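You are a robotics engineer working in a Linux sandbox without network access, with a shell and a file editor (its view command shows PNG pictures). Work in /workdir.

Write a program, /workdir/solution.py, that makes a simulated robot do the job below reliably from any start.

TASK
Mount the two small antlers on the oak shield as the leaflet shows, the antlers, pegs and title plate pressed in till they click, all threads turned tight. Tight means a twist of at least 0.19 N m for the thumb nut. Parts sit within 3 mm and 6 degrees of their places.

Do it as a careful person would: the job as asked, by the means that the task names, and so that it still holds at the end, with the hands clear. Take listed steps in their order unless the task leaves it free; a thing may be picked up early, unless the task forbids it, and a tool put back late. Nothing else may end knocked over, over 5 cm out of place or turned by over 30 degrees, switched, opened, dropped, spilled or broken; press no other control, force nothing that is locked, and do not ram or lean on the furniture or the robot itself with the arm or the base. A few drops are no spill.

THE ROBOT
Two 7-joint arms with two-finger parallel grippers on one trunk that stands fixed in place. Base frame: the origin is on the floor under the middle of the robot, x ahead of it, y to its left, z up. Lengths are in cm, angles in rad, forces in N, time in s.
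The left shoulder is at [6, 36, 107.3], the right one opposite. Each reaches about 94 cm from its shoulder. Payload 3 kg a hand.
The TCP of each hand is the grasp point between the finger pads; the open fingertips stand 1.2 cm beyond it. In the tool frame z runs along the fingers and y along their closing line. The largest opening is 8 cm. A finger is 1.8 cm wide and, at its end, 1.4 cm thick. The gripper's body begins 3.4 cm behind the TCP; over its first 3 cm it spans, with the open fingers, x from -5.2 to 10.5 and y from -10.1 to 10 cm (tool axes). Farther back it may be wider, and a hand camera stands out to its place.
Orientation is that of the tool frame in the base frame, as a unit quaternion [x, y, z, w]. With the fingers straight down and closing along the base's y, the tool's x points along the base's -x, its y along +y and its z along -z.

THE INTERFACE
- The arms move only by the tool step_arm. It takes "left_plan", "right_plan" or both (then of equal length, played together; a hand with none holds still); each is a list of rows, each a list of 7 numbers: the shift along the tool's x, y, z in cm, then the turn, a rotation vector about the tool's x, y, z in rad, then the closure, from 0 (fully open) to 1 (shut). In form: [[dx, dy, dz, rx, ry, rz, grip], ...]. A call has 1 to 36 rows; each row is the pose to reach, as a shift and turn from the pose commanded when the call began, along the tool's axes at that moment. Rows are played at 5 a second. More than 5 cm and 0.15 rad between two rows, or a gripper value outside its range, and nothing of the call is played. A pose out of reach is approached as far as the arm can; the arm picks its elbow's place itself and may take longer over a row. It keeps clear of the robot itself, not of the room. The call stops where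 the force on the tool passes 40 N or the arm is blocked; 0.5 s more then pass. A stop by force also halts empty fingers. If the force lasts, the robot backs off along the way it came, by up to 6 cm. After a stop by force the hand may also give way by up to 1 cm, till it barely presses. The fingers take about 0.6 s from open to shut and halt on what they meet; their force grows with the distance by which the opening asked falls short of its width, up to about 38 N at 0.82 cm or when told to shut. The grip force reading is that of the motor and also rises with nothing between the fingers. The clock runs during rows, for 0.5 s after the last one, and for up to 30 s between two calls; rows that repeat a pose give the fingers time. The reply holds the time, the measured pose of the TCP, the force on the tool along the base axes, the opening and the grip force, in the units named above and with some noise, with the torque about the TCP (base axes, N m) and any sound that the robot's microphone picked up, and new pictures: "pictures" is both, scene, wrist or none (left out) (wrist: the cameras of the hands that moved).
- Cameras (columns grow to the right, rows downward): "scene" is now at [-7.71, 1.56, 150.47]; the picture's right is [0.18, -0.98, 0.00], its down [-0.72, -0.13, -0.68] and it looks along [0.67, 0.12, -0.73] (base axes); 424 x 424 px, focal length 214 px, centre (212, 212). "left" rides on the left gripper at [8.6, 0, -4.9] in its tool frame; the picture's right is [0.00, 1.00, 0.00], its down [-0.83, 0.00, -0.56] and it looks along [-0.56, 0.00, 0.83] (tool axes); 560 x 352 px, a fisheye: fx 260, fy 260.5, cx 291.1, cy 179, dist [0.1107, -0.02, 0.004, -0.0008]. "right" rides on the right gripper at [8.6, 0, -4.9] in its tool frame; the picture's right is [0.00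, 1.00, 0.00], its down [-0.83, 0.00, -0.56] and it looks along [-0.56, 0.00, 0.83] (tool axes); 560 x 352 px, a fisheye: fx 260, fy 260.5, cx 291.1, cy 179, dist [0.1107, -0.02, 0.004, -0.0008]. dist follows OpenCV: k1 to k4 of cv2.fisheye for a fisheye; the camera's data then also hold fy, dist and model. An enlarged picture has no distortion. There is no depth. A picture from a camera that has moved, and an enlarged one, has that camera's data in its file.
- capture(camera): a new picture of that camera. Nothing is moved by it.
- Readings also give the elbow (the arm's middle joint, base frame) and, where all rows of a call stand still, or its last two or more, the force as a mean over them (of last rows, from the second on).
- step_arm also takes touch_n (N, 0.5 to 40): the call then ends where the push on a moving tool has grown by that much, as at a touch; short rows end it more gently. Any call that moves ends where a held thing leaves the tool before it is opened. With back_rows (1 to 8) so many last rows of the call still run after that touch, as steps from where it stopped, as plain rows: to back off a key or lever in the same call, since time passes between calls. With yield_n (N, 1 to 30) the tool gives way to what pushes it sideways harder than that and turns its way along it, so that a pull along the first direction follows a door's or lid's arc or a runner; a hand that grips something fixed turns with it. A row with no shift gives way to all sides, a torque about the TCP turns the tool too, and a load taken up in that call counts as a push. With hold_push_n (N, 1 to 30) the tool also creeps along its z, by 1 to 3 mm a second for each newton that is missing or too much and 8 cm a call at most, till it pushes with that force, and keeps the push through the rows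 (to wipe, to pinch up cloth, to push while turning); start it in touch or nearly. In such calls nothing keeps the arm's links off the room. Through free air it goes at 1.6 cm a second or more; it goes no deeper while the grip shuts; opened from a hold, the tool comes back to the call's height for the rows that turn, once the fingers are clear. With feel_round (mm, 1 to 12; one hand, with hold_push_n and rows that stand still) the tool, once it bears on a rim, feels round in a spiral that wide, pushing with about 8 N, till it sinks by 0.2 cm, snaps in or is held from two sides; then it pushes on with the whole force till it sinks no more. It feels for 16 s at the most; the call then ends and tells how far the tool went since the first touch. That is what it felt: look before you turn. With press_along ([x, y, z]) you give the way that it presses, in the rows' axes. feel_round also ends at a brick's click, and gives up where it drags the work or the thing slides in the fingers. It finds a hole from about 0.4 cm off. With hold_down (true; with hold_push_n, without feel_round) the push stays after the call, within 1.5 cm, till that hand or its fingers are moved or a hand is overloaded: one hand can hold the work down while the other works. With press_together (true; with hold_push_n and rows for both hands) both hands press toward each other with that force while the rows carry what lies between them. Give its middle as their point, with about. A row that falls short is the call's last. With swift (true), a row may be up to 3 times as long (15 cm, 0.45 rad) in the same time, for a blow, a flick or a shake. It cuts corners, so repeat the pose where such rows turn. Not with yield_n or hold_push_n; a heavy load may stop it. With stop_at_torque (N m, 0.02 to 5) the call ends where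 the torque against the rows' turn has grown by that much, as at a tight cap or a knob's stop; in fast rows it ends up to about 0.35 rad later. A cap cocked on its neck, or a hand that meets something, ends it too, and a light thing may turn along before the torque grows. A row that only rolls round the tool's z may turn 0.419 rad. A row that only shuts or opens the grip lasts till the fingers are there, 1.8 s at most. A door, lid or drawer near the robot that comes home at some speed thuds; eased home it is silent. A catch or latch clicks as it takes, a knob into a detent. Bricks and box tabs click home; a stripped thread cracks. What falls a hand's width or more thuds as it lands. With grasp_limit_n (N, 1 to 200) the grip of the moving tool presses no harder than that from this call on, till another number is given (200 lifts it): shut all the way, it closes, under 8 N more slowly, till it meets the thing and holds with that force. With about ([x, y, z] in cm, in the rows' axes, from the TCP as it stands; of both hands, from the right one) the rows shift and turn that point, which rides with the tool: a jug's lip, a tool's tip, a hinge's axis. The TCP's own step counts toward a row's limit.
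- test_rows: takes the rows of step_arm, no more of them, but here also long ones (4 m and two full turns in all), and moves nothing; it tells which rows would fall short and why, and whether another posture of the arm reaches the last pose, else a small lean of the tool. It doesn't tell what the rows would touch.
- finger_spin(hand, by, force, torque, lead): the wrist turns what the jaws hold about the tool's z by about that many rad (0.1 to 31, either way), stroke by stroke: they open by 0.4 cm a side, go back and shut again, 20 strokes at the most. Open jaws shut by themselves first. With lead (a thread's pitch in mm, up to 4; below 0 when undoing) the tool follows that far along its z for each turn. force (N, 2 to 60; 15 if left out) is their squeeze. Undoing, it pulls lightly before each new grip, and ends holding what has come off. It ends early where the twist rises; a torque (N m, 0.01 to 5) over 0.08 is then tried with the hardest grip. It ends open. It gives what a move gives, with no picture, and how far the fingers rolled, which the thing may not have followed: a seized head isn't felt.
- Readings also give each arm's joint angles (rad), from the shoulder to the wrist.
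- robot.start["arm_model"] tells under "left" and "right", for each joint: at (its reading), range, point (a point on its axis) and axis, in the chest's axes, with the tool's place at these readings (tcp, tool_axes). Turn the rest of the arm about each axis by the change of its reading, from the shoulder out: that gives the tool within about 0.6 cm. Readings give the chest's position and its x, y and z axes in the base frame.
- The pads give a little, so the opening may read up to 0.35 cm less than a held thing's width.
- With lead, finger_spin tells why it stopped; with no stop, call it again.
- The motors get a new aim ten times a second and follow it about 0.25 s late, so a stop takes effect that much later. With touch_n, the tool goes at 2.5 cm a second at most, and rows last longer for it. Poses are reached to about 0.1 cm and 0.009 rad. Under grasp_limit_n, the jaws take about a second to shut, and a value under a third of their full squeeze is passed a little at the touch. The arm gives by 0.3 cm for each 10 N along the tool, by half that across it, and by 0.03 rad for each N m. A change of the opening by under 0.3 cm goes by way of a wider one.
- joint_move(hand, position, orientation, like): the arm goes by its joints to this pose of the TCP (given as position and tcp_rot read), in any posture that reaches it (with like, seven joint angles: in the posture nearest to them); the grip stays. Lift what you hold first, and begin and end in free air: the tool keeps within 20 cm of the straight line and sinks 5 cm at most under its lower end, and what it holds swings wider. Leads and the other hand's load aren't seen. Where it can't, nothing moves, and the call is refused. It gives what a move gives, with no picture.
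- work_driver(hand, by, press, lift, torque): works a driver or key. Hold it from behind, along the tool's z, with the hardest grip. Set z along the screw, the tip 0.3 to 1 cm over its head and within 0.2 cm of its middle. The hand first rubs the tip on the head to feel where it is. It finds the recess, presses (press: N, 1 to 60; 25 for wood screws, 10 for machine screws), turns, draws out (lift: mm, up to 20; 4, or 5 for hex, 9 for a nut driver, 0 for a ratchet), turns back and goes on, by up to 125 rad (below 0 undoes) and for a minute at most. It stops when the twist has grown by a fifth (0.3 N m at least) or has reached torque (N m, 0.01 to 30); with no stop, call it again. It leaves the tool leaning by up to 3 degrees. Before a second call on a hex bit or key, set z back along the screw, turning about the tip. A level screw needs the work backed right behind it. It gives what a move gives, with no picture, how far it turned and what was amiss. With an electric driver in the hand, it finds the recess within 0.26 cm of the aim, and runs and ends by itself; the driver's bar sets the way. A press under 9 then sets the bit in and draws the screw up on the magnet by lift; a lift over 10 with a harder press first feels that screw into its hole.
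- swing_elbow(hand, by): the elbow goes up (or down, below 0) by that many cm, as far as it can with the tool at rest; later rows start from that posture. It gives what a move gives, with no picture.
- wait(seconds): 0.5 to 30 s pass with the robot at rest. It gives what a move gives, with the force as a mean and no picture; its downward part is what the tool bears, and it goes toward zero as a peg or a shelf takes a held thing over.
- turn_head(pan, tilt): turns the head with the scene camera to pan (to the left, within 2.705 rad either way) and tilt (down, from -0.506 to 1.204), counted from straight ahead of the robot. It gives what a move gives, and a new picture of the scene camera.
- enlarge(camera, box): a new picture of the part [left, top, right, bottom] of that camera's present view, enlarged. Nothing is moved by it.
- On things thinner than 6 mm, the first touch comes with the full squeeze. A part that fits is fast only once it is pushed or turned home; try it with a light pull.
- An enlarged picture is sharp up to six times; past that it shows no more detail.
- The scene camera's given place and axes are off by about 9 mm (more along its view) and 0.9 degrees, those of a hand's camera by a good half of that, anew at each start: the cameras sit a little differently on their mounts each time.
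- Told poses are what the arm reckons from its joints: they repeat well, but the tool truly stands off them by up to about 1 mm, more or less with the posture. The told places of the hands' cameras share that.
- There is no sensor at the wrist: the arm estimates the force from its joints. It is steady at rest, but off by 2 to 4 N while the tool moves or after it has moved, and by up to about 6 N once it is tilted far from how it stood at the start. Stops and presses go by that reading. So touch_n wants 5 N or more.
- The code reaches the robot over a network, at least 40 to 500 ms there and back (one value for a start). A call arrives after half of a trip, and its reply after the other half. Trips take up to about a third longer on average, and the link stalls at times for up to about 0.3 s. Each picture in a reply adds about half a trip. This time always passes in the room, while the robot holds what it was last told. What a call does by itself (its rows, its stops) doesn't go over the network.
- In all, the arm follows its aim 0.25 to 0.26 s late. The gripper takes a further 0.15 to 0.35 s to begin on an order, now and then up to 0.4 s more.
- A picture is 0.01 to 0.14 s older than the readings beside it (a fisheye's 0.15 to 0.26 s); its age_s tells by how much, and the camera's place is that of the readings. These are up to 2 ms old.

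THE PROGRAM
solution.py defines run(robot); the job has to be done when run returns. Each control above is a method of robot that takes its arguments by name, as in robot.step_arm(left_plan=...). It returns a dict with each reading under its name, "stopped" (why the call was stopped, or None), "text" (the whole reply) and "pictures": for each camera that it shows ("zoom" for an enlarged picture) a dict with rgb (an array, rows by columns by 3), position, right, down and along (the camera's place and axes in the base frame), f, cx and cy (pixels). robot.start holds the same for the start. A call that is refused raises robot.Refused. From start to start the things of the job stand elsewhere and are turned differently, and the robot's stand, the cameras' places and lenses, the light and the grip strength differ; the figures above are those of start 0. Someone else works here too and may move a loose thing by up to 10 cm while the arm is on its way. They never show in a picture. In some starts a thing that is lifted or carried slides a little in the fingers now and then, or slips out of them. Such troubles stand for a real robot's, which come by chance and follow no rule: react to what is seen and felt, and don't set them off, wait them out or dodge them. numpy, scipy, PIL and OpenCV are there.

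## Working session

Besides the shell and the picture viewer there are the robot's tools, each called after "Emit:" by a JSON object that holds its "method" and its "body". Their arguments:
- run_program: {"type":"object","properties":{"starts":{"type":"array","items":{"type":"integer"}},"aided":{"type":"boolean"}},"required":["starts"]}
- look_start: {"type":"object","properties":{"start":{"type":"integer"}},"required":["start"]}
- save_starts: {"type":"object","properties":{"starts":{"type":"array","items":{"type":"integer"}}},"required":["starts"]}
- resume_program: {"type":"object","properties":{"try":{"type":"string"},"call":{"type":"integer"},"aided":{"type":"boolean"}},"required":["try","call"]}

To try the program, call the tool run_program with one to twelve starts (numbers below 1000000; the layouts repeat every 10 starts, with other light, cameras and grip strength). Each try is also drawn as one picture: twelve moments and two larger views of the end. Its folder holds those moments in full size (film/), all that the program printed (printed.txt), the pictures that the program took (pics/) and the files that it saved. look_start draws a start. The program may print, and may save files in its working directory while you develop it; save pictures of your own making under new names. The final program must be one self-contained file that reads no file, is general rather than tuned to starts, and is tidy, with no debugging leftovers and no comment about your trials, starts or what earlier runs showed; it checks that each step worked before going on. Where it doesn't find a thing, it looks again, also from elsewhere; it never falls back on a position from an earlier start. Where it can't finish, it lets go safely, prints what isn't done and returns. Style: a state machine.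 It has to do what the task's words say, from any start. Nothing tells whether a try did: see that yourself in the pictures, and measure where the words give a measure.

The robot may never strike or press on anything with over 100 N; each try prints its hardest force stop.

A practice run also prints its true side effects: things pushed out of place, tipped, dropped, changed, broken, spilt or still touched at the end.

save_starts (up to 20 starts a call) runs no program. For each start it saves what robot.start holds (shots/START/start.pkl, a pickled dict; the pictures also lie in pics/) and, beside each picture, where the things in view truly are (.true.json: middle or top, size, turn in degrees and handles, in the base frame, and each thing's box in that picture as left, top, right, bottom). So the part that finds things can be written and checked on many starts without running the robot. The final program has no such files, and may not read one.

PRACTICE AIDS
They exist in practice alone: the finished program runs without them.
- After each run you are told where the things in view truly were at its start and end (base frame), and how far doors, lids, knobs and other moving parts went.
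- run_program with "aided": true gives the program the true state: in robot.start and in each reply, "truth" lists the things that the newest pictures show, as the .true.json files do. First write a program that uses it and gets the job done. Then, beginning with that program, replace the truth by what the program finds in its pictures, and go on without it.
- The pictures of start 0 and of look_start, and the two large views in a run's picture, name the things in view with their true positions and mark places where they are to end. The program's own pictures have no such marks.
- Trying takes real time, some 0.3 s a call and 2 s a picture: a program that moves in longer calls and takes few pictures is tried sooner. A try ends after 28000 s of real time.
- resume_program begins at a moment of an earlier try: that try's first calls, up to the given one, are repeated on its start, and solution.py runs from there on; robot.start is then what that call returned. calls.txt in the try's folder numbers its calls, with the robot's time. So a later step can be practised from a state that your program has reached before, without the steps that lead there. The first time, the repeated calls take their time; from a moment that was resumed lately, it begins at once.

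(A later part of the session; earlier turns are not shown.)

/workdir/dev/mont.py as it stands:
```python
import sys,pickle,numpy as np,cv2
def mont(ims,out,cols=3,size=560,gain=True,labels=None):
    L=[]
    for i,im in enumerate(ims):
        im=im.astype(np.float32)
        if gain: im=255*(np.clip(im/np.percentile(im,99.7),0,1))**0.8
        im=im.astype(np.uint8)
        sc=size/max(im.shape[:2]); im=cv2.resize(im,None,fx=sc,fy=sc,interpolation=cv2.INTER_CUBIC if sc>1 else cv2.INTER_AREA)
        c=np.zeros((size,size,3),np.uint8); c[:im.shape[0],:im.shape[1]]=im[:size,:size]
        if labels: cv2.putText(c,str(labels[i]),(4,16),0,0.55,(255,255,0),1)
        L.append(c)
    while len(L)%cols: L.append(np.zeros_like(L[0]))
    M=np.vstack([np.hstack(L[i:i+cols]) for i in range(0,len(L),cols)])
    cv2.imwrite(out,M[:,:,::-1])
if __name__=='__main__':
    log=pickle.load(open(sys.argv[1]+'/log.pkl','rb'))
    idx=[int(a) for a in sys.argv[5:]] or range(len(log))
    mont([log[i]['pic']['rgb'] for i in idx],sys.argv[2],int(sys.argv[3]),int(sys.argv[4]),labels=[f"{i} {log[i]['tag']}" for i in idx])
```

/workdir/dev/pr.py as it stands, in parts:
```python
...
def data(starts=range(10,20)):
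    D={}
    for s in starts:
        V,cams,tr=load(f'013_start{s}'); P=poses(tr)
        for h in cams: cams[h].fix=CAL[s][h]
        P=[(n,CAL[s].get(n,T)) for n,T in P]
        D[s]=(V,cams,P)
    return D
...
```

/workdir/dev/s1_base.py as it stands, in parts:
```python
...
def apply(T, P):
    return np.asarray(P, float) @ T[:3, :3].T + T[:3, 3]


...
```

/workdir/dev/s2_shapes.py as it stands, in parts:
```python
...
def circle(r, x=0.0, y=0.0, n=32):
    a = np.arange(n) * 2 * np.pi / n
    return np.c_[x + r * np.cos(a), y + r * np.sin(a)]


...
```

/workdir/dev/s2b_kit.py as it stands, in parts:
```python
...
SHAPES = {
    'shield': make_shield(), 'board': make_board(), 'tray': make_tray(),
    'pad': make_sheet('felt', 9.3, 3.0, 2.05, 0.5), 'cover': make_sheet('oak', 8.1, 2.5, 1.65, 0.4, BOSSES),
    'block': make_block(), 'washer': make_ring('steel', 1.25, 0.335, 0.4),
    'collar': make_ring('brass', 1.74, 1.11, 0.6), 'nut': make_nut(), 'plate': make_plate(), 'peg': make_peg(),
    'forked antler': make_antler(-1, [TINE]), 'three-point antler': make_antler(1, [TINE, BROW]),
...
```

```bash
cd /workdir; cat dev/s2b_kit.py dev/s3_vision.py
```

```text
# ---------------------------------------------------------------- the kit, in cm

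TABLE = 74.0
FACE = 2.0
STUDS = [(-6.2, 6.3), (6.2, 6.3)]
STUD_TOP = 7.0
PEG_HOLES = [(-6.2, -3.7), (6.2, -3.7), (0.0, -7.2)]
PLATE_HOLES = [(-2.8, 0.0), (2.8, 0.0)]
BOSSES = [(-2.25, 0.0), (2.25, 0.0)]
SHIELD_HALF = [(0, -11.7), (4.1, -10.3), (7.5, -8.0), (9.9, -4.8), (11.15, -1.0), (11.45, 4.0),
               (11.45, 10.2), (9.5, 12.0), (4.0, 12.9), (0, 13.2)]
PEG_PROFILE = [(0.0, 0.48), (1.2, 0.48), (1.21, 0.9), (1.8, 0.9), (2.25, 0.63), (4.1, 0.66),
               (4.6, 1.2), (5.4, 1.2), (5.65, 0.95), (5.8, 0.4)]
BEAM = [(0.0, 0.0, 1.0, 1.2), (0.12, 0.25, 1.98, 1.1), (0.91, 0.98, 3.57, 1.05), (2.58, 2.45, 4.98, 0.97),
        (5.04, 4.7, 6.04, 0.93), (7.22, 8.27, 7.0, 0.75), (6.81, 11.9, 8.21, 0.48), (6.1, 13.4, 8.8, 0.17)]
TINE = [(4.2, 6.45, 6.6, 0.6), (3.5, 8.2, 6.9, 0.45), (2.66, 10.09, 7.09, 0.17)]
BROW = [(0.8, 2.7, 4.5, 0.55), (0.4, 3.9, 4.9, 0.42), (0.1, 5.1, 5.0, 0.17)]
TENON = (0.48, 1.85)


def make_shield():
    s = Shape('oak')
    outline = np.array(SHIELD_HALF + [(-x, y) for x, y in SHIELD_HALF[-2:0:-1]])
    s.rim(outline, FACE, step=0.4)
    s.rim(outline, 0.0, -1, 0.3, 0.8)
    for x, y in PEG_HOLES:
        s.hole(circle(0.52, x, y), FACE)
    for x, y in PLATE_HOLES:
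        s.hole(circle(0.26, x, y), FACE, 0.6)
    s.prism(outline, 0, FACE, 1.0)
    for x, y in STUDS:
        s.lathe([(FACE + 0.2, 0.3), (STUD_TOP - 0.1, 0.3)], x, y, 0.7, 0.2)
        s.prism(circle(0.3, x, y, 8), FACE, STUD_TOP)
    return s


def make_sheet(colour, a, b, r, thick, windows=()):
    s = Shape(colour, 2)
    outline = oblong(a, b, r)
    s.rim(outline, thick)
    s.rim(outline, 0.0, -1, 0.4, 0.5)
    for x, _ in STUDS:
        s.hole(circle(0.355, x), thick, 2.0, 0.08)
    for x, _ in windows:
        s.hole(circle(1.13, x), thick, 1.0, 0.2)
    s.prism(outline, 0, thick)
    return s


def make_block():
    s = Shape('walnut', 2)
    outline = oblong(8.08, 2.48, 1.65)
    s.rim(outline, 2.36, 1, 0.6)
    s.rim(outline, 0.15, -1, 0.3, 0.5)
    for x, _ in STUDS:
        s.hole(circle(0.35, x), 2.4, 2.0, 0.08)
    for x, _ in BOSSES:
        s.hole(oblong(0.52, 0.52, 0, x), 3.55, 2.0, 0.12)
        s.prism(circle(1.05, x), 2.4, 3.55)
    s.prism(outline, 0, 2.4)
    return s


def make_ring(colour, outer, inner, thick):
    s = Shape(colour, 0)
    s.rim(circle(outer, n=64), thick, step=0.12)
    s.rim(circle(outer, n=64), 0.0, -1, 0.5, 0.15)
    s.hole(circle(inner, n=48), thick, step=0.1)
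    s.prism(circle(outer), 0, thick)
    s.openings.append(level(circle(inner), thick))
    return s


def make_nut():
    s = Shape('brass', 0)
    s.rim(circle(1.14, n=64), 1.6, step=0.12)
    s.rim(circle(1.2, n=64), 0.55, -1, 0.6, 0.15)
    s.hole(circle(0.325), 1.6, 1.5, 0.07)
    s.lathe([(0.6, 1.21), (1.5, 1.21)], weight=0.6)
    s.prism(circle(1.22), 0.5, 1.6)
    s.prism(circle(0.7), 0, 0.5)
    return s


def make_plate():
    s = Shape('gilt', 2)
    s.rim(oblong(3.57, 1.17), 1.67, step=0.15)
    s.rim(oblong(3.57, 1.17), 1.23, -1, 0.6, 0.2)
    s.rim(oblong(3.3, 1.0), 1.7, step=0.15)
    s.prism(oblong(3.6, 1.2), 1.2, 1.7)
    for x, _ in PLATE_HOLES:
        s.prism(circle(0.22, x, 0, 8), 0, 1.2)
    return s


def make_peg():
    s = Shape('walnut', 0)
    s.lathe(PEG_PROFILE, step=0.1)
    s.rim(circle(0.48), 0.0, -1, 1.0, 0.1)
    s.rim(circle(0.9), 1.2, -1, 1.0, 0.15)
    s.rim(circle(1.2), 4.6, -1, 0.6, 0.2)
    s.rim(circle(1.17), 5.5, 1, 0.4, 0.2)
    s.balls = np.array([(0, 0, z, r) for z, r in ((1.7, 0.75), (2.3, 0.63), (2.9, 0.64), (3.5, 0.65), (4.1, 0.7))]
                       + [(x, y, 5.0, 0.55) for x, y in circle(0.62, n=12)]
                       + [(x, y, 1.5, 0.32) for x, y in circle(0.58, n=14)] + [(0, 0, 5.0, 0.85)])
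    for r, low, high in ((0.48, 0, 1.2), (0.9, 1.2, 2.0), (0.66, 2.0, 4.4), (1.2, 4.4, 5.7)):
        s.prism(circle(r, n=12), low, high)
    return s


def make_antler(side, tines):
    """side is 1 for the antler that spreads toward its own +x, -1 for its mirror image."""
    s = Shape('bone')
    for knots in [BEAM] + tines:
        s.tube(np.array(knots) * [side, 1, 1, 1])
    h, length = TENON
    sides = [np.array(n, float) for n in ((1, 0, 0), (0, 1, 0), (-1, 0, 0), (0, -1, 0))]
    for a, b in zip(sides, sides[1:] + sides[:1]):
        corner = h * (a + b)
        s.line(corner - length * UP, corner, a, b, 2.0, 20)
        s.line(corner - length * UP, h * (a - b) - length * UP, a, -UP, 2.0, 10)
    s.balls = np.vstack([s.balls, [(x, y, 0.25, 0.45) for x, y in circle(1.15, n=20)]])
    s.prism(oblong(h, h), -length, 0)
    s.prism(circle(1.55), 0, 0.7)
    s.ups = [(0.284 * side, -0.673, 0.683)]
    return s


def make_board():
    s = Shape('pine')
    outline = oblong(12.5, 5.5, 0.4)
    s.rim(outline, 1.6, step=0.4)
    s.rim(outline, 0.0, -1, 0.3, 0.8)
    for x, r in ((-9.5, 0.57), (-4.0, 0.57), (1.5, 0.57), (5.0, 0.33), (10.6, 0.33)):
        s.hole(circle(r, x, 3.0), 1.6)
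    s.prism(outline, 0, 1.6)
    s.prism(oblong(12.0, 0.7, 0, 0, -2.8), 1.6, 2.3)
    return s


def make_tray():
    s = Shape('pine', 2)
    s.rim(oblong(10.0, 7.5), 0.4, step=0.4)
    s.prism(oblong(10.0, 7.5), 0, 0.4)
    for x in (-4.5, 4.5):
        s.rim(oblong(0.4, 7.5, 0, x), 1.6, 1, 0.5)
        s.prism(oblong(0.4, 7.5, 0, x), 0.4, 1.6)
    return s


SHAPES = {
    'shield': make_shield(), 'board': make_board(), 'tray': make_tray(),
    'pad': make_sheet('felt', 9.3, 3.0, 2.05, 0.5), 'cover': make_sheet('oak', 8.1, 2.5, 1.65, 0.4, BOSSES),
    'block': make_block(), 'washer': make_ring('steel', 1.25, 0.335, 0.4),
    'collar': make_ring('brass', 1.74, 1.11, 0.6), 'nut': make_nut(), 'plate': make_plate(), 'peg': make_peg(),
    'forked antler': make_antler(-1, [TINE]), 'three-point antler': make_antler(1, [TINE, BROW]),
}


# ---------------------------------------------------------------- pictures

MOUNT = frame((8.59, 0.0, -4.86), rot(y=-0.5974) @ rot(z=np.pi / 2))
TINTS = np.array([[1, 0, -1], [-0.5, 1, -0.5], [1 / 3, 1 / 3, 1 / 3]], np.float32)
COLOURS = {     # warmth, greenness and lightness against those of the table: their middle and their spread
    'table': ((0.0, 0.0, -0.1), (0.08, 0.04, 0.4)),
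    'oak': ((1.17, 0.08, 0.0), (0.16, 0.05, 0.4)),
    'felt': ((0.18, 0.32, -0.4), (0.12, 0.07, 0.35)),
    'walnut': ((0.8, -0.03, -0.6), (0.25, 0.05, 0.35)),
    'steel': ((0.35, -0.01, 0.5), (0.12, 0.04, 0.35)),
    'brass': ((1.5, 0.35, -0.1), (0.35, 0.11, 0.55)),
    'gilt': ((1.17, 0.23, 0.15), (0.22, 0.06, 0.4)),
    'bone': ((0.52, 0.03, 0.2), (0.17, 0.04, 0.35)),
    'pine': ((0.73, 0.02, 0.15), (0.1, 0.035, 0.35)),
}
OPPONENT = np.array([[0.33, 0.33, 0.33], [0.7, 0.0, -0.7], [-0.6, 1.2, -0.6]], np.float32)


def make_finger():
    """The finger on the tool's +y side, with its pad at y = 0."""
    s = Shape()
    for half, section in ((0.9, ((0.0, -0.6), (0.0, 1.2), (1.3, 1.2), (1.4, -0.6))),
                          (1.05, ((0.6, -0.6), (1.4, -0.6), (1.3, -2.0), (2.6, -2.0), (1.1, -3.5), (2.6, -3.5)))):
        s.pieces.append(np.array([(x, y, z) for x in np.linspace(-half, half, 3) for y, z in section]))
    return s


FINGER = make_finger()


class Camera:
    """A hand's camera: the correction of its told place, and the table's colour as it sees it."""

    def __init__(self):
        self.fix = np.eye(4)
        self.table = None


class View:
    """One picture of a hand's camera."""

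    def __init__(self, picture, camera, width):
        self.camera, self.width, self.rgb = camera, width, picture['rgb']
        axes = np.array([picture['right'], picture['down'], picture['along']], float).T
        self.told = frame(picture['position'], Rotation.from_matrix(axes).as_matrix())
        self.tool = self.told @ inv(MOUNT)
        self.f = np.array([picture['f'], picture.get('fy', picture['f'])])
        self.centre = np.array([picture['cx'], picture['cy']]) - 0.5
        self.dist = picture.get('dist')
        self.size = np.array(self.rgb.shape[1::-1])
        self.feat = cv2.GaussianBlur(self.rgb.astype(np.float32) @ OPPONENT.T, (0, 0), 0.8)
        grain = self.feat - cv2.GaussianBlur(self.feat, (0, 0), 2.0)
        self.noise = float(np.median(norm(grain, axis=2)))
        self.cache = {}

    @property
    def pose(self):
        return self.told @ self.camera.fix

    def project(self, points, pose=None):
        return lens(apply(inv(self.pose if pose is None else pose), points), self.f, self.centre, self.dist)

    def scale(self, point):
        """Pixels for each cm at this point."""
        return self.f[0] / norm(point - self.pose[:3, 3])

    def within(self, uv, margin=3):
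        return (uv > margin).all(-1) & (uv < self.size - 1 - margin).all(-1)

    def pick(self, image, uv):
        q = np.clip(np.rint(uv), 0, self.size - 1).astype(int)
        return image[q[..., 1], q[..., 0]]

    def fingers(self):
        return [(FINGER, self.tool @ flat(0, 0, 0, turn) @ flat(0, self.width / 2, 0)) for turn in (0, np.pi)]

    def shows(self, points, covers=(), margin=0.1):
        """Which points lie in the picture, behind neither the fingers nor the (shape, pose) pairs in covers."""
        shown = self.within(self.project(points), 5)
        for shape, T in self.fingers() + list(covers):
            shown[shown] = ~shape.hides(T, points[shown], self.pose[:3, 3], margin)
        return shown

    def skyline(self, covers):
        """For each pixel, the height at which its ray meets the fingers or the covers at the earliest."""
        sky = np.zeros(self.size[::-1], np.float32)
        pieces = [apply(T, corners) for shape, T in self.fingers() + list(covers) for corners, _ in shape.hulls]
        for points in sorted(pieces, key=lambda points: points[:, 2].max()):
            own = apply(inv(self.pose), points)
            own = own[own[:, 2] > 0.3]
            if len(own) > 2:
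                uv = np.clip(lens(own, self.f, self.centre, self.dist), -3000, 3000)
                cv2.fillConvexPoly(sky, cv2.convexHull(np.rint(uv).astype(np.int32)), float(points[:, 2].max()))
        return cv2.dilate(sky, np.ones((3, 3)))

    @cached_property
    def tint(self):
        return np.log(cv2.GaussianBlur(self.rgb.astype(np.float32), (0, 0), 1.0) + 4) @ TINTS.T

    def likeness(self, colour):
        """How well each pixel has this colour, from 0 to 1."""
        middle, spread_ = np.array(COLOURS[colour], np.float32)
        off = (((self.tint - self.camera.table - middle) / spread_) ** 2).sum(2)
        return 1 / (1 + (off / 5) ** 3)

    def slopes(self, blur):
        """Products of the colour gradients, relative to the brightness, at this blur."""
        blur = round(2 ** (round(2 * np.log2(max(blur, 0.7))) / 2), 2)
        if blur not in self.cache:
            smooth = cv2.GaussianBlur(self.feat, (0, 0), blur)
            gain = np.hypot(blur, 1.2) * 2.5 / (smooth[..., :1] + 8)
            gy, gx = (g * gain for g in np.gradient(smooth, axis=(0, 1)))
            self.cache[blur] = np.stack([(gx * gx).sum(2), (gx * gy).sum(2), (gy * gy).sum(2)], -1)
        return self.cache[blur]

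    def find_edges(self, uv, normal, reach):
        """How far along each normal the nearest strong edge lies, and how much to trust it."""
        s = np.arange(-np.ceil(reach) - 1.5, np.ceil(reach) + 1.6, 0.5)
        tangent = normal[:, ::-1] * [1, -1]
        profile = 0
        for side in (-1.5, 0.0, 1.5):
            q = ((uv + side * tangent)[:, None] + s[None, :, None] * normal[:, None]).astype(np.float32)
            profile = profile + cv2.remap(self.feat, q[..., 0], q[..., 1], cv2.INTER_LINEAR,
                                          borderMode=cv2.BORDER_REPLICATE) / 3
        slope = norm(profile[:, 4:] - profile[:, :-4], axis=2)
        s = s[2:-2]
        peak = (slope[:, 1:-1] >= slope[:, :-2]) & (slope[:, 1:-1] > slope[:, 2:])
        k = 1 + np.argmax(slope[:, 1:-1] * peak * np.exp(-(s[1:-1] / reach) ** 2), 1)
        i = np.arange(len(uv))
        a, b, c = slope[i, k - 1], slope[i, k], slope[i, k + 1]
        offset = s[k] + 0.25 * np.clip((a - c) / np.minimum(a - 2 * b + c, -1e-6), -1, 1)
        floor = 2.0 * self.noise + 0.02 * profile[..., 0].mean(1)
        return offset, np.clip(b / floor - 0.8, 0, 1) * peak[i, k - 1]


def lens(v, f, centre, dist):
    """Pixels of points given in a camera's own frame."""
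    if dist is None:
        return v[..., :2] / np.maximum(v[..., 2:], 1e-3) * f + centre
    r = np.maximum(norm(v[..., :2], axis=-1, keepdims=True), 1e-9)
    a = np.minimum(np.arctan2(r, v[..., 2:]), 1.6)
    a2 = a * a
    return v[..., :2] / r * a * (1 + a2 * (dist[0] + a2 * (dist[1] + a2 * (dist[2] + a2 * dist[3])))) * f + centre


class Sight:
    """The edges of one shape that one view shows."""

    def __init__(self, view, shape, T, covers):
        self.view, self.shape = view, shape
        own, _, weights = shape.contour(apply(inv(T), view.pose[:3, 3]))
        self.shown = view.shows(apply(T, own), covers)
        self.share = (weights * self.shown).sum() / max(weights.sum(), 1e-9)

    def place(self, T, pivot):
        """Works out the edges' pixels and normals, and how they move with a twist about pivot."""
        view = self.view
        own, tangents, weights = self.shape.contour(apply(inv(T), view.pose[:3, 3]))
        points = apply(T, own)
        uv = view.project(points)
        self.keep = keep = (weights > 0) & self.shown & view.within(uv)
        points, self.own, self.uv, self.weight = points[keep], own[keep], uv[keep], weights[keep]
        moves = [tangents[keep] @ T[:3, :3].T] + [np.tile(a, (len(points), 1)) for a in pivot[:3, :3].T]
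        moves += [np.cross(a, points - pivot[:3, 3]) for a in pivot[:3, :3].T]
        motion = np.moveaxis(view.project(points + 1e-3 * np.array(moves)) - self.uv, 0, -1) * 1e3
        self.normal, self.motion = unit(motion[..., 0])[:, ::-1] * [1, -1], motion[..., 1:]
        return len(points)


def moved(T, pivot, x):
    return pivot @ twist(x) @ inv(pivot) @ T


def search(sights, T, pivot, span, step):
    """The pose on a grid of twists about pivot whose edges lie best on those of the pictures."""
    arm = np.abs(apply(inv(pivot) @ T, sights[0].shape.body)).max(0)
    lever = np.r_[1, 1, 1, np.hypot(arm[1], arm[2]), np.hypot(arm[0], arm[2]), np.hypot(arm[0], arm[1])]
    while np.prod(2 * np.ceil(span * lever / step) + 1) > 6000:
        step *= 1.15
    grid = np.stack(np.meshgrid(*[np.linspace(-s, s, 2 * int(np.ceil(s * k / step)) + 1)
                                  for s, k in zip(span, lever)]), -1).reshape(-1, 6)
    score, total = np.zeros(len(grid)), 1e-9
    for sight in sights:
        some = slice(None, None, 1 + sight.place(T, pivot) // 220)
        view, n, w = sight.view, sight.normal[some], sight.weight[some]
        uv = sight.uv[some] + np.moveaxis(sight.motion[some] @ grid.T, -1, 0)
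        j = view.pick(view.slopes(0.45 * step * view.scale(T[:3, 3])), uv)
        strength = np.sqrt(np.maximum((j * np.c_[n[:, 0] ** 2, 2 * n[:, 0] * n[:, 1], n[:, 1] ** 2]).sum(2), 0))
        score += (strength / (strength + 0.2)) @ w
        total += w.sum()
    score = score / total - 0.01 * ((grid / np.maximum(span, 1e-9)) ** 2).sum(1)
    return moved(T, pivot, grid[np.argmax(score)]), step


class Fit:
    """A pose, the share of the visible edges that agree with it, and the share that is visible."""

    def __init__(self, pose, sights):
        self.pose, self.sights = pose, sights
        agree = sum((s.weight * s.trust)[np.abs(s.offset) < max(1.5, 0.035 * s.view.scale(pose[:3, 3]))].sum()
                    for s in sights)
        self.match = agree / max(sum(s.weight.sum() for s in sights), 1e-9)
        self.seen = max((s.share for s in sights), default=0.0)


def refine(sights, T, pivot, sigma, prior, reach):
    """Least squares on the edges; sigma is how far each part of the twist from prior is trusted."""
    sigma = np.maximum(np.asarray(sigma, float), 1e-4)
    change = inv(pivot) @ T @ inv(prior) @ pivot
    x = np.r_[change[:3, 3], rotvec(change[:3, :3])]
    for shrink in (1.0, 1.0, 0.7, 0.5, 0.35, 0.25, 0.2, 0.2):
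        sights = [s for s in sights if s.place(T, pivot)]
        rows = [np.zeros((0, 9))]
        for s in sights:
            pixels = max(2.5, shrink * reach * s.view.scale(T[:3, 3]))
            s.offset, s.trust = s.view.find_edges(s.uv, s.normal, pixels)
            rows.append(np.c_[np.einsum('na,nak->nk', s.normal, s.motion), s.offset, s.weight * s.trust,
                              np.full(len(s.uv), pixels)])
        rows = np.vstack(rows)
        A, b, weight, dx = rows[:, :6], rows[:, 6], rows[:, 7], np.zeros(6)
        for k in range(5):
            w = 0.1 * weight / (1 + ((b - A @ dx) / (rows[:, 8] * (0.6 if k < 2 else 0.3))) ** 2)
            dx = np.linalg.solve((A.T * w) @ A + np.diag(sigma ** -2), (A.T * w) @ b - x / sigma ** 2)
        x += dx
        T = moved(prior, pivot, x)
    return Fit(T, sights)


def fit(shape, T, views, span, sigma, pivot=None, covers=(), step=0.2):
    """Finds a shape's pose near T: on a grid of twists about pivot within span first, then finely."""
    def sighted(pose):
        return [s for s in (Sight(view, shape, pose, covers) for view in views) if s.share > 0.04]

    prior, span = T, np.array(span, float)
    pivot = frame(apply(T, shape.middle)) if pivot is None else pivot
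    sights = sighted(T)
    while span.any() and sights:
        T, used = search(sights, T, pivot, span, step)
        span, sights = span * 0.35 * (used > 1.4 * step), sighted(T)
    return refine(sights, T, pivot, sigma, prior, step)


def calibrate(camera, sights, T):
    """Corrects the camera's place by sights of one thing that lies flat, and gives that thing's pose."""
    def misses(x):
        rows = [x[:6] / [1, 1, 1, 0.02, 0.02, 0.02]]
        for s in sights:
            uv = s.view.project(apply(T @ flat(x[6], x[7], 0, x[8]), s.own), s.view.told @ twist(x[:6]))
            rows.append((((uv - s.uv) * s.normal).sum(1) - s.offset) * np.sqrt(s.weight * s.trust))
        return np.concatenate(rows)

    x = least_squares(misses, np.zeros(9), loss='soft_l1', f_scale=0.7, x_scale=[1, 1, 1, 0.05, 0.05, 0.05, 1, 1, 0.1]).x
    camera.fix = twist(x[:6])
    return T @ flat(x[6], x[7], 0, x[8])
```

```bash
cd /workdir; cat dev/s3b_scan.py dev/s4_arm.py dev/xlib.py dev/off.py
```

```text
# ---------------------------------------------------------------- finding things

AREA = np.array([[48.0, -36.0], [108.0, 80.0]])     # the corners of the place where things are looked for
CELL = 0.4
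LAYERS = 26


def learn_table(camera, views):
    """The table's colour is that of the bluer part of what the views show at the table's height."""
    points = level(grid(*AREA, 1.0), TABLE)
    tints = np.vstack([view.pick(view.tint, view.project(points[view.shows(points)])) for view in views])
    blue = np.median(tints[tints[:, 0] < np.percentile(tints[:, 0], 40)], 0)
    camera.table = np.median(tints[norm(tints[:, :2] - blue[:2], axis=1) < 0.12], 0)


def relief(covers, xy, margin=0.0):
    """The height of the highest of the (shape, pose) pairs, or of the table, over places xy."""
    return np.max([np.full(len(xy), TABLE)] + [shape.heights(T, xy, margin)[1] for shape, T in covers], 0)


class Scan:
    """Views laid over a grid of cells above the table, in which things show by their colours."""

    def __init__(self, views, box):
        self.views, self.box = views, box
        self.xy = grid(*box, CELL)
        self.pixels = {}

    def layer(self, k):
        """For each view, the pixel of each cell of a layer, or -1."""
        if k not in self.pixels:
            self.pixels[k] = []
            for view in self.views:
                uv = view.project(level(self.xy, TABLE + CELL * k))
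                index = np.rint(uv[:, 1]) * view.size[0] + np.rint(uv[:, 0])
                self.pixels[k].append(np.where(view.within(uv, 6), index, -1).astype(np.int32))
        return self.pixels[k]

    def fuse(self, colour, covers):
        """Gives a function that tells how well cells have the colour at heights z: 0 to 1, or 0.4 if hidden."""
        images = [(view.likeness(colour).ravel(), view.skyline(covers).ravel()) for view in self.views]
        layers = np.full((LAYERS, self.xy[..., 0].size), np.nan, np.float32)

        def read(cells, z):
            index = np.clip(np.rint((z - TABLE) / CELL), 0, LAYERS - 1).astype(int)
            for k in np.flatnonzero(np.bincount(index.ravel(), minlength=LAYERS) * np.isnan(layers[:, 0])):
                total, count = 0.004, 0.01
                for (like, sky), at in zip(images, self.layer(k)):
                    shown = (at >= 0) & (sky[at] < TABLE + CELL * k + 0.01)
                    total, count = total + like[at] * shown, count + shown
                layers[k] = total / count
            return layers[index, cells]
        return read

    def cells(self, xy):
        q = np.clip(np.rint((xy - self.box[0]) / CELL), 0, np.array(self.xy.shape[:2]) - 1).astype(int)
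        return q[..., 0] * self.xy.shape[1] + q[..., 1]

    def table(self):
        """The corners of the bare part of the table, which ends at the back where the leaflet stands."""
        bare = self.fuse('table', ())(self.cells(self.xy), np.full(self.xy.shape[:2], TABLE)) > 0.6
        x, y = self.xy[:, 0, 0], self.xy[0, :, 1]
        rows, columns = x[bare.sum(1) * CELL > 20], y[bare.sum(0) * CELL > 10]
        backs = [x[np.flatnonzero(column)[-1]] for column in bare.T if column.sum() * CELL > 10]
        return np.array([[rows[0], columns[0]], [np.percentile(backs, 20), columns[-1]]])

    def guesses(self, shape, covers, ups, lifts, count):
        """The likeliest poses of a shape that lies on the table or on the covers, or by lifts higher."""
        read = self.fuse(shape.colour, covers)
        ground = relief(covers, self.xy.reshape(-1, 2))
        stride = 1 + int(shape.radius / 7)
        places = self.xy[::stride, ::stride].reshape(-1, 2)
        found = []
        for up in ups:
            rest = shape.resting(up)
            inner, outer = shape.stencil(rest)
            anchor = inner[np.argmin(norm(inner[:, :2] - inner[:, :2].mean(0), axis=1))].copy()
            rest = shifted(rest, [-anchor[0], -anchor[1], 0])
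            inner[:, :2] -= anchor[:2]
            outer[:, :2] -= anchor[:2]
            turns = shape.turns if abs(rest[2, 2]) > 0.999 else 1
            n = int(2 * np.pi * norm(inner[:, :2], axis=1).max() / (2 * stride * CELL) / turns) + 1 if turns else 1
            at = self.cells(places)
            likely = np.max([read(at, ground[at] + anchor[2] + h) for h in (0, 0.8, 1.6, 2.4)], 0)
            centres = spread(places[likely > 0.42], 5000)
            for yaw in np.arange(n) * 2 * np.pi / n / max(turns, 1) if len(centres) else ():
                R = rot(z=yaw)[:2, :2]
                on, off = (self.cells(centres[:, None] + points[:, :2] @ R.T) for points in (inner, outer))
                base = np.maximum(np.sort(ground[on] - inner[:, 3], axis=1)[:, -3:][:, :1], TABLE)
                for z in (base + lift for lift in lifts):
                    score = read(on, z + inner[:, 2]).mean(1) - read(off, z + outer[:, 2]).mean(1)
                    found += [(score[i], centres[i], z[i, 0], yaw, rest) for i in np.argsort(-score)[:60]]
        best = []
        for score, centre, z, yaw, rest in sorted(found, key=lambda guess: -guess[0])[:300]:
            T = flat(*centre, z, yaw) @ rest
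            if score > 0.15 and len(best) < count and all(shape.apart(T, other) > 1.8 for _, other in best):
                best.append((score, T))
        return best

# ---------------------------------------------------------------- arms

def hand_pose(p, yaw, lean=(0.0, 0.0, 0.0)):
    """The tool pointing down with its camera behind it, seen along yaw, then turned by lean."""
    return frame(p, rot(*lean) @ rot(z=yaw) @ DOWN)


class Arm:
    """One arm with its gripper and camera."""

    def __init__(self, robot, side, reply):
        self.robot, self.side = robot, side
        self.sign = 1 if side == 'left' else -1
        self.shoulder = np.array(reply['chest position']) + [6.0, 36.0 * self.sign, 0.0]
        self.camera = Camera()
        self.grip, self.limit = 0.0, None
        self.lens = None
        self.read(reply)

    def read(self, reply):
        side = self.side
        if side + '_position' in reply:
            self.pose = frame(reply[side + '_position'], Rotation.from_quat(reply[side + '_tcp_rot']).as_matrix())
            self.width = reply[side + '_width']
            self.force = np.array(reply.get(side + '_mean force', reply[side + '_contact_force']), float)
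        return reply

    def split(self, T):
        """A pose's lean from straight down, and its roll from the middle of the wrist's range."""
        lean = swing(-UP, T[:3, 2])
        x, y = T[:2, 3] - self.shoulder[:2]
        return rotvec(lean), wrap(yaw_of(lean.T @ T[:3, :3] @ DOWN) - np.arctan2(y, x) + self.sign * np.pi / 4)

    def between(self, A, B, pace):
        """Poses on the way from A to B that keep the wrist within its range."""
        (lean_a, roll_a), (lean_b, roll_b) = self.split(A), self.split(B)
        if gap(A, B)[1] < 0.4:
            roll_b = roll_a + wrap(roll_b - roll_a)
        n = int(max(gap(A, B)[0] / pace, gap(A, B)[1] / 0.14)) + 1
        while True:
            way = [A]
            for t in np.arange(1, n + 1) / n:
                p = A[:3, 3] + t * (B[:3, 3] - A[:3, 3])
                x, y = p[:2] - self.shoulder[:2]
                yaw = roll_a + t * (roll_b - roll_a) + np.arctan2(y, x) - self.sign * np.pi / 4
                way.append(hand_pose(p, yaw, lean_a + t * (lean_b - lean_a)))
            if max(gap(a, b)[1] for a, b in zip(way, way[1:])) < 0.14:
                return way[1:]
            n += 1 + n // 8

    def rows(self, way):
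        steps = [inv(self.pose) @ T for T in way]
        return [[*map(float, S[:3, 3]), *map(float, rotvec(S[:3, :3])), float(self.grip)] for S in steps]

    def play(self, rows, **options):
        return self.read(self.robot.step_arm(**{self.side + '_plan': rows}, **options))

    def go(self, *poses, pace=4.5, rest=0, **options):
        """Moves through the poses, by pace cm a row, and stays for rest rows."""
        way = [self.pose]
        for T in poses:
            way += self.between(way[-1], T, pace)
        way = way[1:] + way[-1:] * rest
        while True:
            n = 1
            while n < min(36, len(way)) and gap(self.pose, way[n])[1] < 2.4:
                n += 1
            now, way = way[:n], way[n:]
            reply = self.play(self.rows(now), **options)
            if reply['stopped'] or not way:
                return reply

    def settle(self, T):
        """Moves to a pose nearby and takes out what the arm falls short."""
        reply = self.go(T, pace=2.0, rest=1)
        shift, turn = gap(self.pose, T)
        if not reply['stopped'] and (shift > 0.025 or turn > 0.004):
            reply = self.go(T, rest=1)
        return reply

    def jaws(self, width, force=200.0):
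        self.grip = float(np.clip(1 - width / 8.0, 0, 1))
        return self.play([[0.0] * 6 + [self.grip]] * 2, grasp_limit_n=force)

    def look(self):
        self.lens = View(self.robot.capture(camera=self.side)['pictures'][self.side], self.camera, self.width)
        return self.lens

    def zoom(self, point, radius):
        """An enlarged picture of what lies within radius of the point."""
        wide = self.lens or self.look()
        own = apply(inv(self.pose @ MOUNT @ self.camera.fix), point)
        f, size = wide.f, wide.size
        half = float(np.clip(1.1 * f[0] * np.arctan2(radius, norm(own)), 47, size[1] / 2 - 1))
        middle = np.clip(lens(own, f, wide.centre, wide.dist), half, size - half)
        box = [int(v) for v in np.r_[middle - half, middle + half]]
        return View(self.robot.enlarge(camera=self.side, box=box)['pictures']['zoom'], self.camera, self.width)

# ---- experiment helpers
import pickle
np.set_printoptions(precision=2,suppress=True,linewidth=170)
LOG=[]
class Spy:
    def __init__(s,r): s.r=r; s.start=r.start; s.Refused=r.Refused; s.n=0; s.truth=r.start.get('truth'); s.last=None
    def __getattr__(s,name):
        f=getattr(s.r,name)
        def g(**k):
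            r=f(**k); s.n+=1; s.last=r
            if r.get('truth'): s.truth=r['truth']
            for c,p in (r.get('pictures') or {}).items(): LOG.append(dict(n=s.n,cam=c,hand=k.get('camera',c),pic=p,truth=r.get('truth'),tag=TAG[0],width=WID.get(k.get('camera',c))))
            for h in('left','right'):
                if h+'_width' in r: WID[h]=r[h+'_width']
            if r.get('stopped'): print('   STOP',s.n,r['stopped'])
            return r
        return g
TAG=['']; WID={}
def say(tag,a,r=None,full=False):
    TAG[0]=tag
    r=r or a.robot.last
    extra=[l for l in r['text'].split('\n') if not l.startswith(('left_','right_','chest','head','time','left joints','right joints','taken'))]
    print(a.robot.n,tag,'t',r.get('time'),a.pose[:3,3],'w',a.width,'gf',r.get(a.side+'_gripper_force'),'F',a.force,'T',r.get(a.side+'_ft_torque'),' | '.join(extra)[:600])
def tr(R,name,near=None):
    c=[t for t in R.truth if name in t['name']]
    if near is not None: c.sort(key=lambda t:np.linalg.norm(np.array(t['centre'][:2])-np.array(near)[:2]))
    return c[0] if c else None
def show(R,*names):
    for t in R.truth:
        if any(t['name'].endswith(n) for n in names): print('     truth',t['name'],t['centre'],t['yaw'],t['tilt'],t['foot_top_z'])
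def save(): pickle.dump(LOG,open('log.pkl','wb'))
def best_yaw(a,p,yaw,period=np.pi):
    c=[yaw+k*period for k in range(int(round(2*np.pi/period)))]
    return min(c,key=lambda y:abs(a.split(hand_pose(p,y))[1]))

def run(robot):
    R=Spy(robot); r=R.wait(seconds=0.5); L=Arm(R,'left',r); Q=Arm(R,'right',r)
    try: body(R,L,Q)
    finally: save()
def leaned(a,p,lean,far):
    h=np.arctan2(p[1]-a.shoulder[1],p[0]-a.shoulder[0])
    return hand_pose(p,h+(np.pi if far else 0),lean*np.array([np.sin(h),-np.cos(h),0]))
def reach(a,T):
    return a.robot.test_rows(**{a.side+'_plan':a.rows([T])})['text']
"""offline helpers"""
import sys,pickle,glob,os
sys.path.insert(0,'/workdir/dev')
import numpy as np
np.set_printoptions(precision=3,suppress=True,linewidth=170)
for f in sorted(glob.glob('/workdir/dev/s[1-8]*_*.py')): exec(compile(open(f).read(),f,'exec'))
from mont import mont
def bright(im): 
    im=im.astype(np.float32); return (255*np.clip(im/np.percentile(im,99.7),0,1)**0.75).astype(np.uint8)
def draw(view,items,crop=None,zoom=1,covers=()):
    im=bright(view.rgb); im=cv2.resize(im,None,fx=zoom,fy=zoom,interpolation=cv2.INTER_CUBIC); U=[]
    for shape,T in items:
        sg=Sight(view,shape,T,covers); sg.place(T,T); uv,n=sg.uv,sg.normal; U.append(uv)
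        if not len(uv): continue
        off,tr=view.find_edges(uv,n,2.5)
        for u,o,t in zip(uv,off,tr): cv2.circle(im,tuple(int(a) for a in np.round(((u+.5)*zoom-.5)*4)),3,(0,255,255) if t>.5 and abs(o)<1.5 else (255,0,0),-1,cv2.LINE_AA,2)
    if crop and sum(map(len,U)):
        U=np.vstack(U)*zoom; c=(U.min(0)+U.max(0))/2; h=(U.max(0)-U.min(0)).max()*0.6
        im=im[max(0,int(c[1]-h)):int(c[1]+h),max(0,int(c[0]-h)):int(c[0]+h)]
    return im

KIND={'oak shield':'shield','backing pad':'pad','walnut block':'block','leather cover':'cover','thick washer':'washer','brass collar':'collar','thumb nut':'nut','title plate':'plate','hanging peg':'peg','drilled parts board':'board','forked antler':'forked antler','three-point antler':'three-point antler'}
def true_pose(t):
    k=KIND[t['name']]; y=np.radians(t['yaw']); c=t['centre']
    if k=='shield': return flat(c[0],c[1],74,y)@flat(0,-.77,0)
    if 'antler' in k:
        if t['tilt']>20:
            return flat(c[0]-(4.475 if k[0]=='f' else 4.45),c[1]+(6.35 if k[0]=='f' else -6.32),74,y)@frame((0,0,1.67),rot(y=-0.288*(-1 if k[0]=='f' else 1))@rot(x=-0.779))
        return None
    return flat(c[0],c[1],c[2]-t['size'][2]/2 if k!='board' else 74,y)
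def load(run):
    log=pickle.load(open(f'/workdir/runs/{run}/log.pkl','rb')); cams={'left':Camera(),'right':Camera()}
    V=[]; truth={}
    for e in log:
        if e['hand'] not in cams: continue
        v=View(e['pic'],cams[e['hand']],e.get('width') or 8.0); v.hand=e['hand']; v.tag=e['tag']; v.truth=e.get('truth'); V.append(v)
        for t in e.get('truth') or []:
            if t['name'] in KIND: truth[(t['name'],round(t['centre'][0]),round(t['centre'][1]))]=t
    return V,cams,list(truth.values())
def poses(tr):
    P=[(KIND[t['name']],true_pose(t)) for t in tr if 'board' not in t['name']]
    w=max([T[:2,3] for n,T in P if n=='washer'],key=lambda p:p[1]); c=min([T[:2,3] for n,T in P if n=='collar'],key=lambda p:p[1])
    y=np.arctan2(*(c-w)[::-1]); P.append(('board',flat(*w,74,y)@flat(9.95,2.8,0)))
    a=[T for n,T in P if n=='pad'][0]; b=[T for n,T in P if n=='cover'][0]
    P.append(('tray',flat(*(a[:2,3]+b[:2,3])/2,74,yaw_of(a))@flat(0,-.17,0)))
    return P
```

```bash
cd /workdir; cat dev/t1.py dev/t3.py dev/e10.py dev/m8.py; cat tab.py; python3 tab.py 0
```

```text
from pr import *
ORDER=[('shield',1),('board',1),('block',1),('forked antler',1),('three-point antler',1),('pad',1),('cover',1),('tray',1),('plate',1),('collar',2),('nut',2),('washer',2),('peg',3)]
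for s,(V,cams,P) in data([int(a) for a in sys.argv[1:]]).items():
    t0=time.time()
    for h in cams: learn_table(cams[h],[v for v in V if v.hand==h and v.tag=='survey'])
    vv=[v for v in V if v.tag in('survey','start')]; box=Scan(vv,AREA).table(); sc=Scan(vv,box+[[-1,-1],[1,1]]); known=[]; line=f'{s}: {box.ravel()} '
    for k,n in ORDER:
        sh=SHAPES[k]; t=time.time()
        G=sc.guesses(sh,known,sh.ups[:1],(0,1.6) if k in('pad','cover') else (0,),n+2)
        R=[]
        for score,T in G:
            vs=sorted(V,key=lambda v:-v.shows(apply(T,spread(sh.body,20)),known).mean()*v.scale(T[:3,3]))[:4]
            f=fit(sh,T,vs,[.8,.8,.8*(k=='plate'),0,0,.12*(sh.turns>0)],[1,1,.3,.03,.03,.2],covers=known,step=.25)
            err=min(sh.apart(f.pose,Q) for m,Q in P if m==k)
            R.append((score,f.match,err,f.pose))
        R.sort(key=lambda r:-r[0]-r[1]); known+=[(sh,r[3]) for r in R[:n]]
        line+=k[:6]+' '+' '.join(f'{r[0]*100:.0f}/{r[1]*100:.0f}/{r[2]:.1f}' for r in R[:n+1])+' | '
    print(line,round(time.time()-t0,1))
import pickle,numpy as np,cv2
m,tests=pickle.load(open('text.pkl','rb'))
def small(a): return cv2.resize(a[11:29,9:123],(57,6),interpolation=cv2.INTER_AREA)
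t=small(m); t=np.clip((np.percentile(t,95)-t)/(np.percentile(t,95)-t.min()),0,1)
ch=' .:+#'; q=np.clip((t*5).astype(int),0,4)
for r in q: print("    '"+''.join(ch[i] for i in r)+"',")
def ncc(a,b): return np.corrcoef(a.ravel(),b.ravel())[0,1]
odd=q-q[::-1,::-1]
out=[]
for s,sc,a in tests:
    b=-small(a); out.append((round(sc,1),round(ncc(b-b[::-1,::-1],odd),2),round(ncc(b,q),2)))
print(sorted(out))
def eye(a,point,dist,yaw,lean):
    R=rot(z=yaw)@rot(y=lean)@DOWN
    C=frame(R=R)@MOUNT
    return frame(np.array(point,float)-dist*C[:3,2]-C[:3,3],R)
def body(R,L,Q):
    sh=tr(R,'shield'); c=np.array([*sh['centre'][:2],76]); w=[t for t in R.truth if 'three' in t['name']][0]; dy=w['centre'][1]+15.3
    LOG.append(dict(n=0,tag='start',cam='left',hand='left',pic=R.start['pictures']['left'],truth=R.truth,width=8.0))
    LOG.append(dict(n=0,tag='start',cam='right',hand='right',pic=R.start['pictures']['right'],truth=R.truth,width=8.0))
    def shot(a,T,tag):
        r=a.go(T,rest=2); say(tag,a); a.look()
    Q.go(hand_pose([42,-36,103],0))
    for y in (55,35,15): shot(L,eye(L,[75,y,74],34,-np.pi,0.5),'survey')
    shot(L,eye(L,c,20,-np.pi,0.3),'cal')
    shot(L,eye(L,c,20,-np.pi/2,0.0),'cal')
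    shot(L,eye(L,c,20,0,0.0),'cal')
    shot(L,eye(L,c,20,np.pi/2,0.0),'cal')
    L.go(hand_pose([42,36,103],0))
    for y in (5,-17): shot(Q,eye(Q,[75,y,74],34,np.pi,0.5),'survey')
    b=[66,-12.5+dy,75.5]
    shot(Q,eye(Q,b,20,np.pi,0.3),'cal')
    shot(Q,eye(Q,b,20,np.pi/2,0.0),'cal')
    shot(Q,eye(Q,b,20,0,0.0),'cal')
from off import *
import time
def docal(V,cam,hand,shape,T,covers=()):
    vs=[v for v in V if v.hand==hand and v.tag!='start']
    for span in([1.5,1.5,1.2,0,0,.05],[0]*6):
        F=[fit(shape,T,[v],span,[1,1,1,.02,.02,.05],covers=covers,step=.3) for v in vs]
        F=[f for f in F if f.seen>.5 and f.match>.4]
        T=calibrate(cam,[f.sights[0] for f in F],T)
    return T,F
if __name__=='__main__':
  out={}
  for s in range(10,20):
    V,cams,tr=load(f'013_start{s}'); P=poses(tr); out[s]={}
    for hand,k in(('left','shield'),('right','board')):
        t=time.time(); T0=[T for n,T in P if n==k][0]
        T,F=docal(V,cams[hand],hand,SHAPES[k],T0,[(SHAPES[n],Q) for n,Q in P if n in('washer','collar','plate')])
        x=cams[hand].fix; out[s][hand]=x; out[s][k]=T
        e=np.array([(f.pose[:3,3]-T[:3,3]) for f in F])
        print(s,hand,x[:3,3].round(2),np.degrees(rotvec(x[:3,:3])).round(2),'dT',(inv(T0)@T)[:2,3].round(2),round(np.degrees(yaw_of(inv(T0)@T)),1),'n',len(F),'match',round(np.mean([f.match for f in F]),2),'rms',np.sqrt((e**2).mean(0)).round(3),round(time.time()-t,1))
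  pickle.dump(out,open('dev/cal13.pkl','wb'))
import json,pickle,sys
for s in sys.argv[1:]:
    T={}
    for c in ['scene','left','right']:
        for t in json.load(open(f'shots/{s}/pics/000_{c}.true.json'))['things']:
            T[(t['name'],tuple(t['centre']))]=t
    d=pickle.load(open(f'shots/{s}/start.pkl','rb'))
    print('==',s,d['left_position'],d['right_position'],d['head pan, tilt'],d['chest position'])
    for k,t in T.items(): print('  ',t['name'],t['centre'],t['size'],t['yaw'],t['tilt'],t['foot_top_z'],{a:b for a,b in t.items() if a not in('name','centre','size','yaw','tilt','foot_top_z','box')})
== 0 [52.35, 31.22, 104.32] [48.26, -5.04, 99.9] [0.178, 0.822] [0.01, -0.0, 107.31]
   oak shield [70.1, 26.6, 77.5] [23.0, 25.0, 7.0] 88.0 0 [74.0, 81.0] {}
   backing pad [61.8, 58.7, 75.8] [18.6, 6.0, 0.5] -95.0 0 [75.6, 76.1] {}
   walnut block [78.9, 53.0, 75.7] [16.2, 5.0, 3.5] -88.0 0 [74.0, 77.5] {}
   leather cover [70.7, 57.9, 75.8] [16.2, 5.0, 0.4] -95.0 0 [75.6, 76.0] {}
   thick washer [64.1, 8.4, 76.5] [2.5, 2.5, 0.4] -179.0 0 [76.3, 76.7] {}
   thick washer [64.2, 2.6, 76.5] [2.5, 2.5, 0.4] -179.0 0 [76.3, 76.7] {}
   brass collar [64.3, -4.1, 76.6] [3.5, 3.5, 0.6] -179.0 0 [76.3, 76.9] {}
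   brass collar [64.4, -10.9, 76.6] [3.5, 3.5, 0.6] -179.0 0 [76.3, 76.9] {}
   thumb nut [86.4, 33.6, 74.8] [2.5, 2.4, 1.6] 99.0 0 [74.0, 75.6] {}
   thumb nut [89.4, 14.2, 74.8] [2.5, 2.4, 1.6] -11.0 0 [74.0, 75.6] {}
   forked antler [91.3, 53.3, 74.9] [9.5, 15.4, 10.6] -172.0 47 [64.7, 85.1] {}
   three-point antler [87.3, -5.3, 74.8] [9.5, 15.3, 10.6] -8.0 47 [64.7, 85.0] {}
   title plate [58.5, -7.2, 74.8] [7.2, 2.4, 1.7] -83.0 0 [74.0, 75.7] {}
   hanging peg [79.0, 8.7, 76.9] [2.4, 2.4, 5.8] -63.0 0 [74.0, 79.8] {}
   hanging peg [56.9, 9.5, 76.9] [2.4, 2.4, 5.8] -14.0 0 [74.0, 79.8] {}
   hanging peg [76.8, -10.3, 76.9] [2.4, 2.4, 5.8] -6.0 0 [74.0, 79.8] {}
```

View /workdir/start0/pics/000_scene.png

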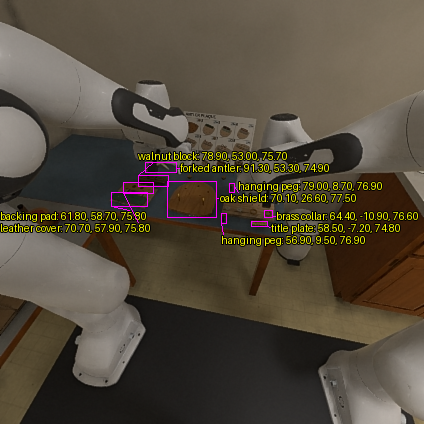

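```bash
cd /workdir; cat dev/pr.py | head -60; cat dev/mont.py; cat > dev/maps.py <<'E'
from pr import *
ims=[]
for s,(V,cams,P) in data(list(range(10,20))).items():
    im=np.full((480,840,3),255,np.uint8)
    def px(p): return np.c_[(80-p[:,1])*7, (108-p[:,0])*7.5].astype(np.int32)
    for r,c in ((80.3,(200,0,0)),):
        for sy in(36,-36): cv2.polylines(im,[px(circle(r,6,sy,200))],True,c,1)
    for k,T in P:
        for corners,_ in SHAPES[k].hulls:
            cv2.polylines(im,[cv2.convexHull(px(apply(T,corners)))],True,(0,0,0),1)
        cv2.putText(im,k[:3],tuple(int(v) for v in px(T[None,:3,3])[0]+[8,0]),0,.45,(0,0,255),1)
    cv2.putText(im,str(s%10),(10,30),0,1,(0,120,0),2)
    ims.append(im)
rows=[np.hstack(ims[i:i+2]) for i in range(0,10,2)]
cv2.imwrite('/workdir/pics/maps.png',cv2.resize(np.vstack(rows),None,fx=.8,fy=.8,interpolation=cv2.INTER_AREA)[...,::-1])
E
cd dev && python3 maps.py
```

```text
"""parameter refinement of a shape on the 013 dataset"""
from off import *
from scipy.spatial import cKDTree
import time
CAL=pickle.load(open('/workdir/dev/cal13.pkl','rb'))
def data(starts=range(10,20)):
    D={}
    for s in starts:
        V,cams,tr=load(f'013_start{s}'); P=poses(tr)
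        for h in cams: cams[h].fix=CAL[s][h]
        P=[(n,CAL[s].get(n,T)) for n,T in P]
        D[s]=(V,cams,P)
    return D
def edges_only(make,p):
    old=Shape.prism; Shape.prism=lambda *a,**k:None
    try: return make(p)
    finally: Shape.prism=old
def prefine(make,p0,inst,free=(0,1,5),iters=4,reach=(.5,.3,.2,.15),prior=0.5,span=(1,1,0,0,0,.05)):
    """inst: list of [T,views,covers]"""
    p=np.array(p0,float); sig=np.full(6,1e-4); 
    for k in free: sig[k]=1 if k<3 else .1
    for it in range(iters):
        shape=make(p); obs=[]
        for I in inst:
            f=fit(shape,I[0],I[1],span if it==0 else [0]*6,sig,covers=I[2],step=.25); I[0]=f.pose; I[3:]=[f]
            for s in f.sights:
                s.place(f.pose,frame(apply(f.pose,shape.middle)))
                off,tr=s.view.find_edges(s.uv,s.normal,max(2,reach[it]*s.view.scale(f.pose[:3,3])))
                obs.append((id(I),s.view,f.pose,s.uv,s.normal,off,tr*s.weight,np.einsum('na,nak->nk',s.normal,s.motion)[:,list(free)],s.keep))
        print('match',np.mean([I[3].match for I in inst]).round(3))
        J=[[] for o in obs]
        for k in range(len(p)):
            for h in (0.004,-0.004,0.001,-0.001):
                q=p.copy(); q[k]+=h; sh=edges_only(make,q)
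                if len(sh.edges)==len(shape.edges) and len(sh.rings)==len(shape.rings): break
            for j,o in enumerate(obs):
                own=sh.contour(apply(inv(o[2]),o[1].pose[:3,3]))[0][o[8]]
                J[j].append(((o[1].project(apply(o[2],own))-o[3])*o[4]).sum(1)/h)
        ids=list(dict.fromkeys(o[0] for o in obs)); nf=len(free); N=len(p)+nf*len(ids)
        A=[];
        for j,o in enumerate(obs):
            a=np.zeros((len(o[3]),N),np.float32); a[:,:len(p)]=np.array(J[j]).T; k=len(p)+nf*ids.index(o[0]); a[:,k:k+nf]=o[7]; A.append(a)
        A=np.vstack(A); b=np.concatenate([o[5] for o in obs]); w0=np.concatenate([o[6] for o in obs]); dx=np.zeros(N)
        lam=np.r_[np.ones(len(p))/np.asarray(prior)**2,np.tile(sig[list(free)]**-2.,len(ids))]
        for k in range(8):
            w=.1*w0/(1+((b-A@dx)/(2 if k<3 else .8))**2)
            H=(A.T*w.astype(np.float32))@A+np.diag(lam); g=(A.T*w)@b; g[:len(p)]+=lam[:len(p)]*(np.array(p0)-p)
            dx=np.linalg.solve(H,g)
        p+=dx[:len(p)]; print(it,p.round(2))
    print('sd',np.sqrt(np.diag(np.linalg.inv(H)))[:len(p)].round(3))
    return p
def instances(D,kind,hands=('left','right'),far=45):
    out=[]
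    for s,(V,cams,P) in D.items():
        for n,T in P:
            if n==kind:
                vs=[v for v in V if v.hand in hands and np.linalg.norm(v.pose[:3,3]-T[:3,3])<far]
                out.append([T,vs,[(SHAPES[m],Q) for m,Q in P if Q is not T and m not in('board','tray','shield')]])
    return out
def sheet(shape,inst,n=12,out='/workdir/pics/a.png',size=320,cols=4,each=2):
import sys,pickle,numpy as np,cv2
def mont(ims,out,cols=3,size=560,gain=True,labels=None):
    L=[]
    for i,im in enumerate(ims):
        im=im.astype(np.float32)
        if gain: im=255*(np.clip(im/np.percentile(im,99.7),0,1))**0.8
        im=im.astype(np.uint8)
        sc=size/max(im.shape[:2]); im=cv2.resize(im,None,fx=sc,fy=sc,interpolation=cv2.INTER_CUBIC if sc>1 else cv2.INTER_AREA)
        c=np.zeros((size,size,3),np.uint8); c[:im.shape[0],:im.shape[1]]=im[:size,:size]
        if labels: cv2.putText(c,str(labels[i]),(4,16),0,0.55,(255,255,0),1)
        L.append(c)
    while len(L)%cols: L.append(np.zeros_like(L[0]))
    M=np.vstack([np.hstack(L[i:i+cols]) for i in range(0,len(L),cols)])
    cv2.imwrite(out,M[:,:,::-1])
if __name__=='__main__':
    log=pickle.load(open(sys.argv[1]+'/log.pkl','rb'))
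    idx=[int(a) for a in sys.argv[5:]] or range(len(log))
    mont([log[i]['pic']['rgb'] for i in idx],sys.argv[2],int(sys.argv[3]),int(sys.argv[4]),labels=[f"{i} {log[i]['tag']}" for i in idx])
```

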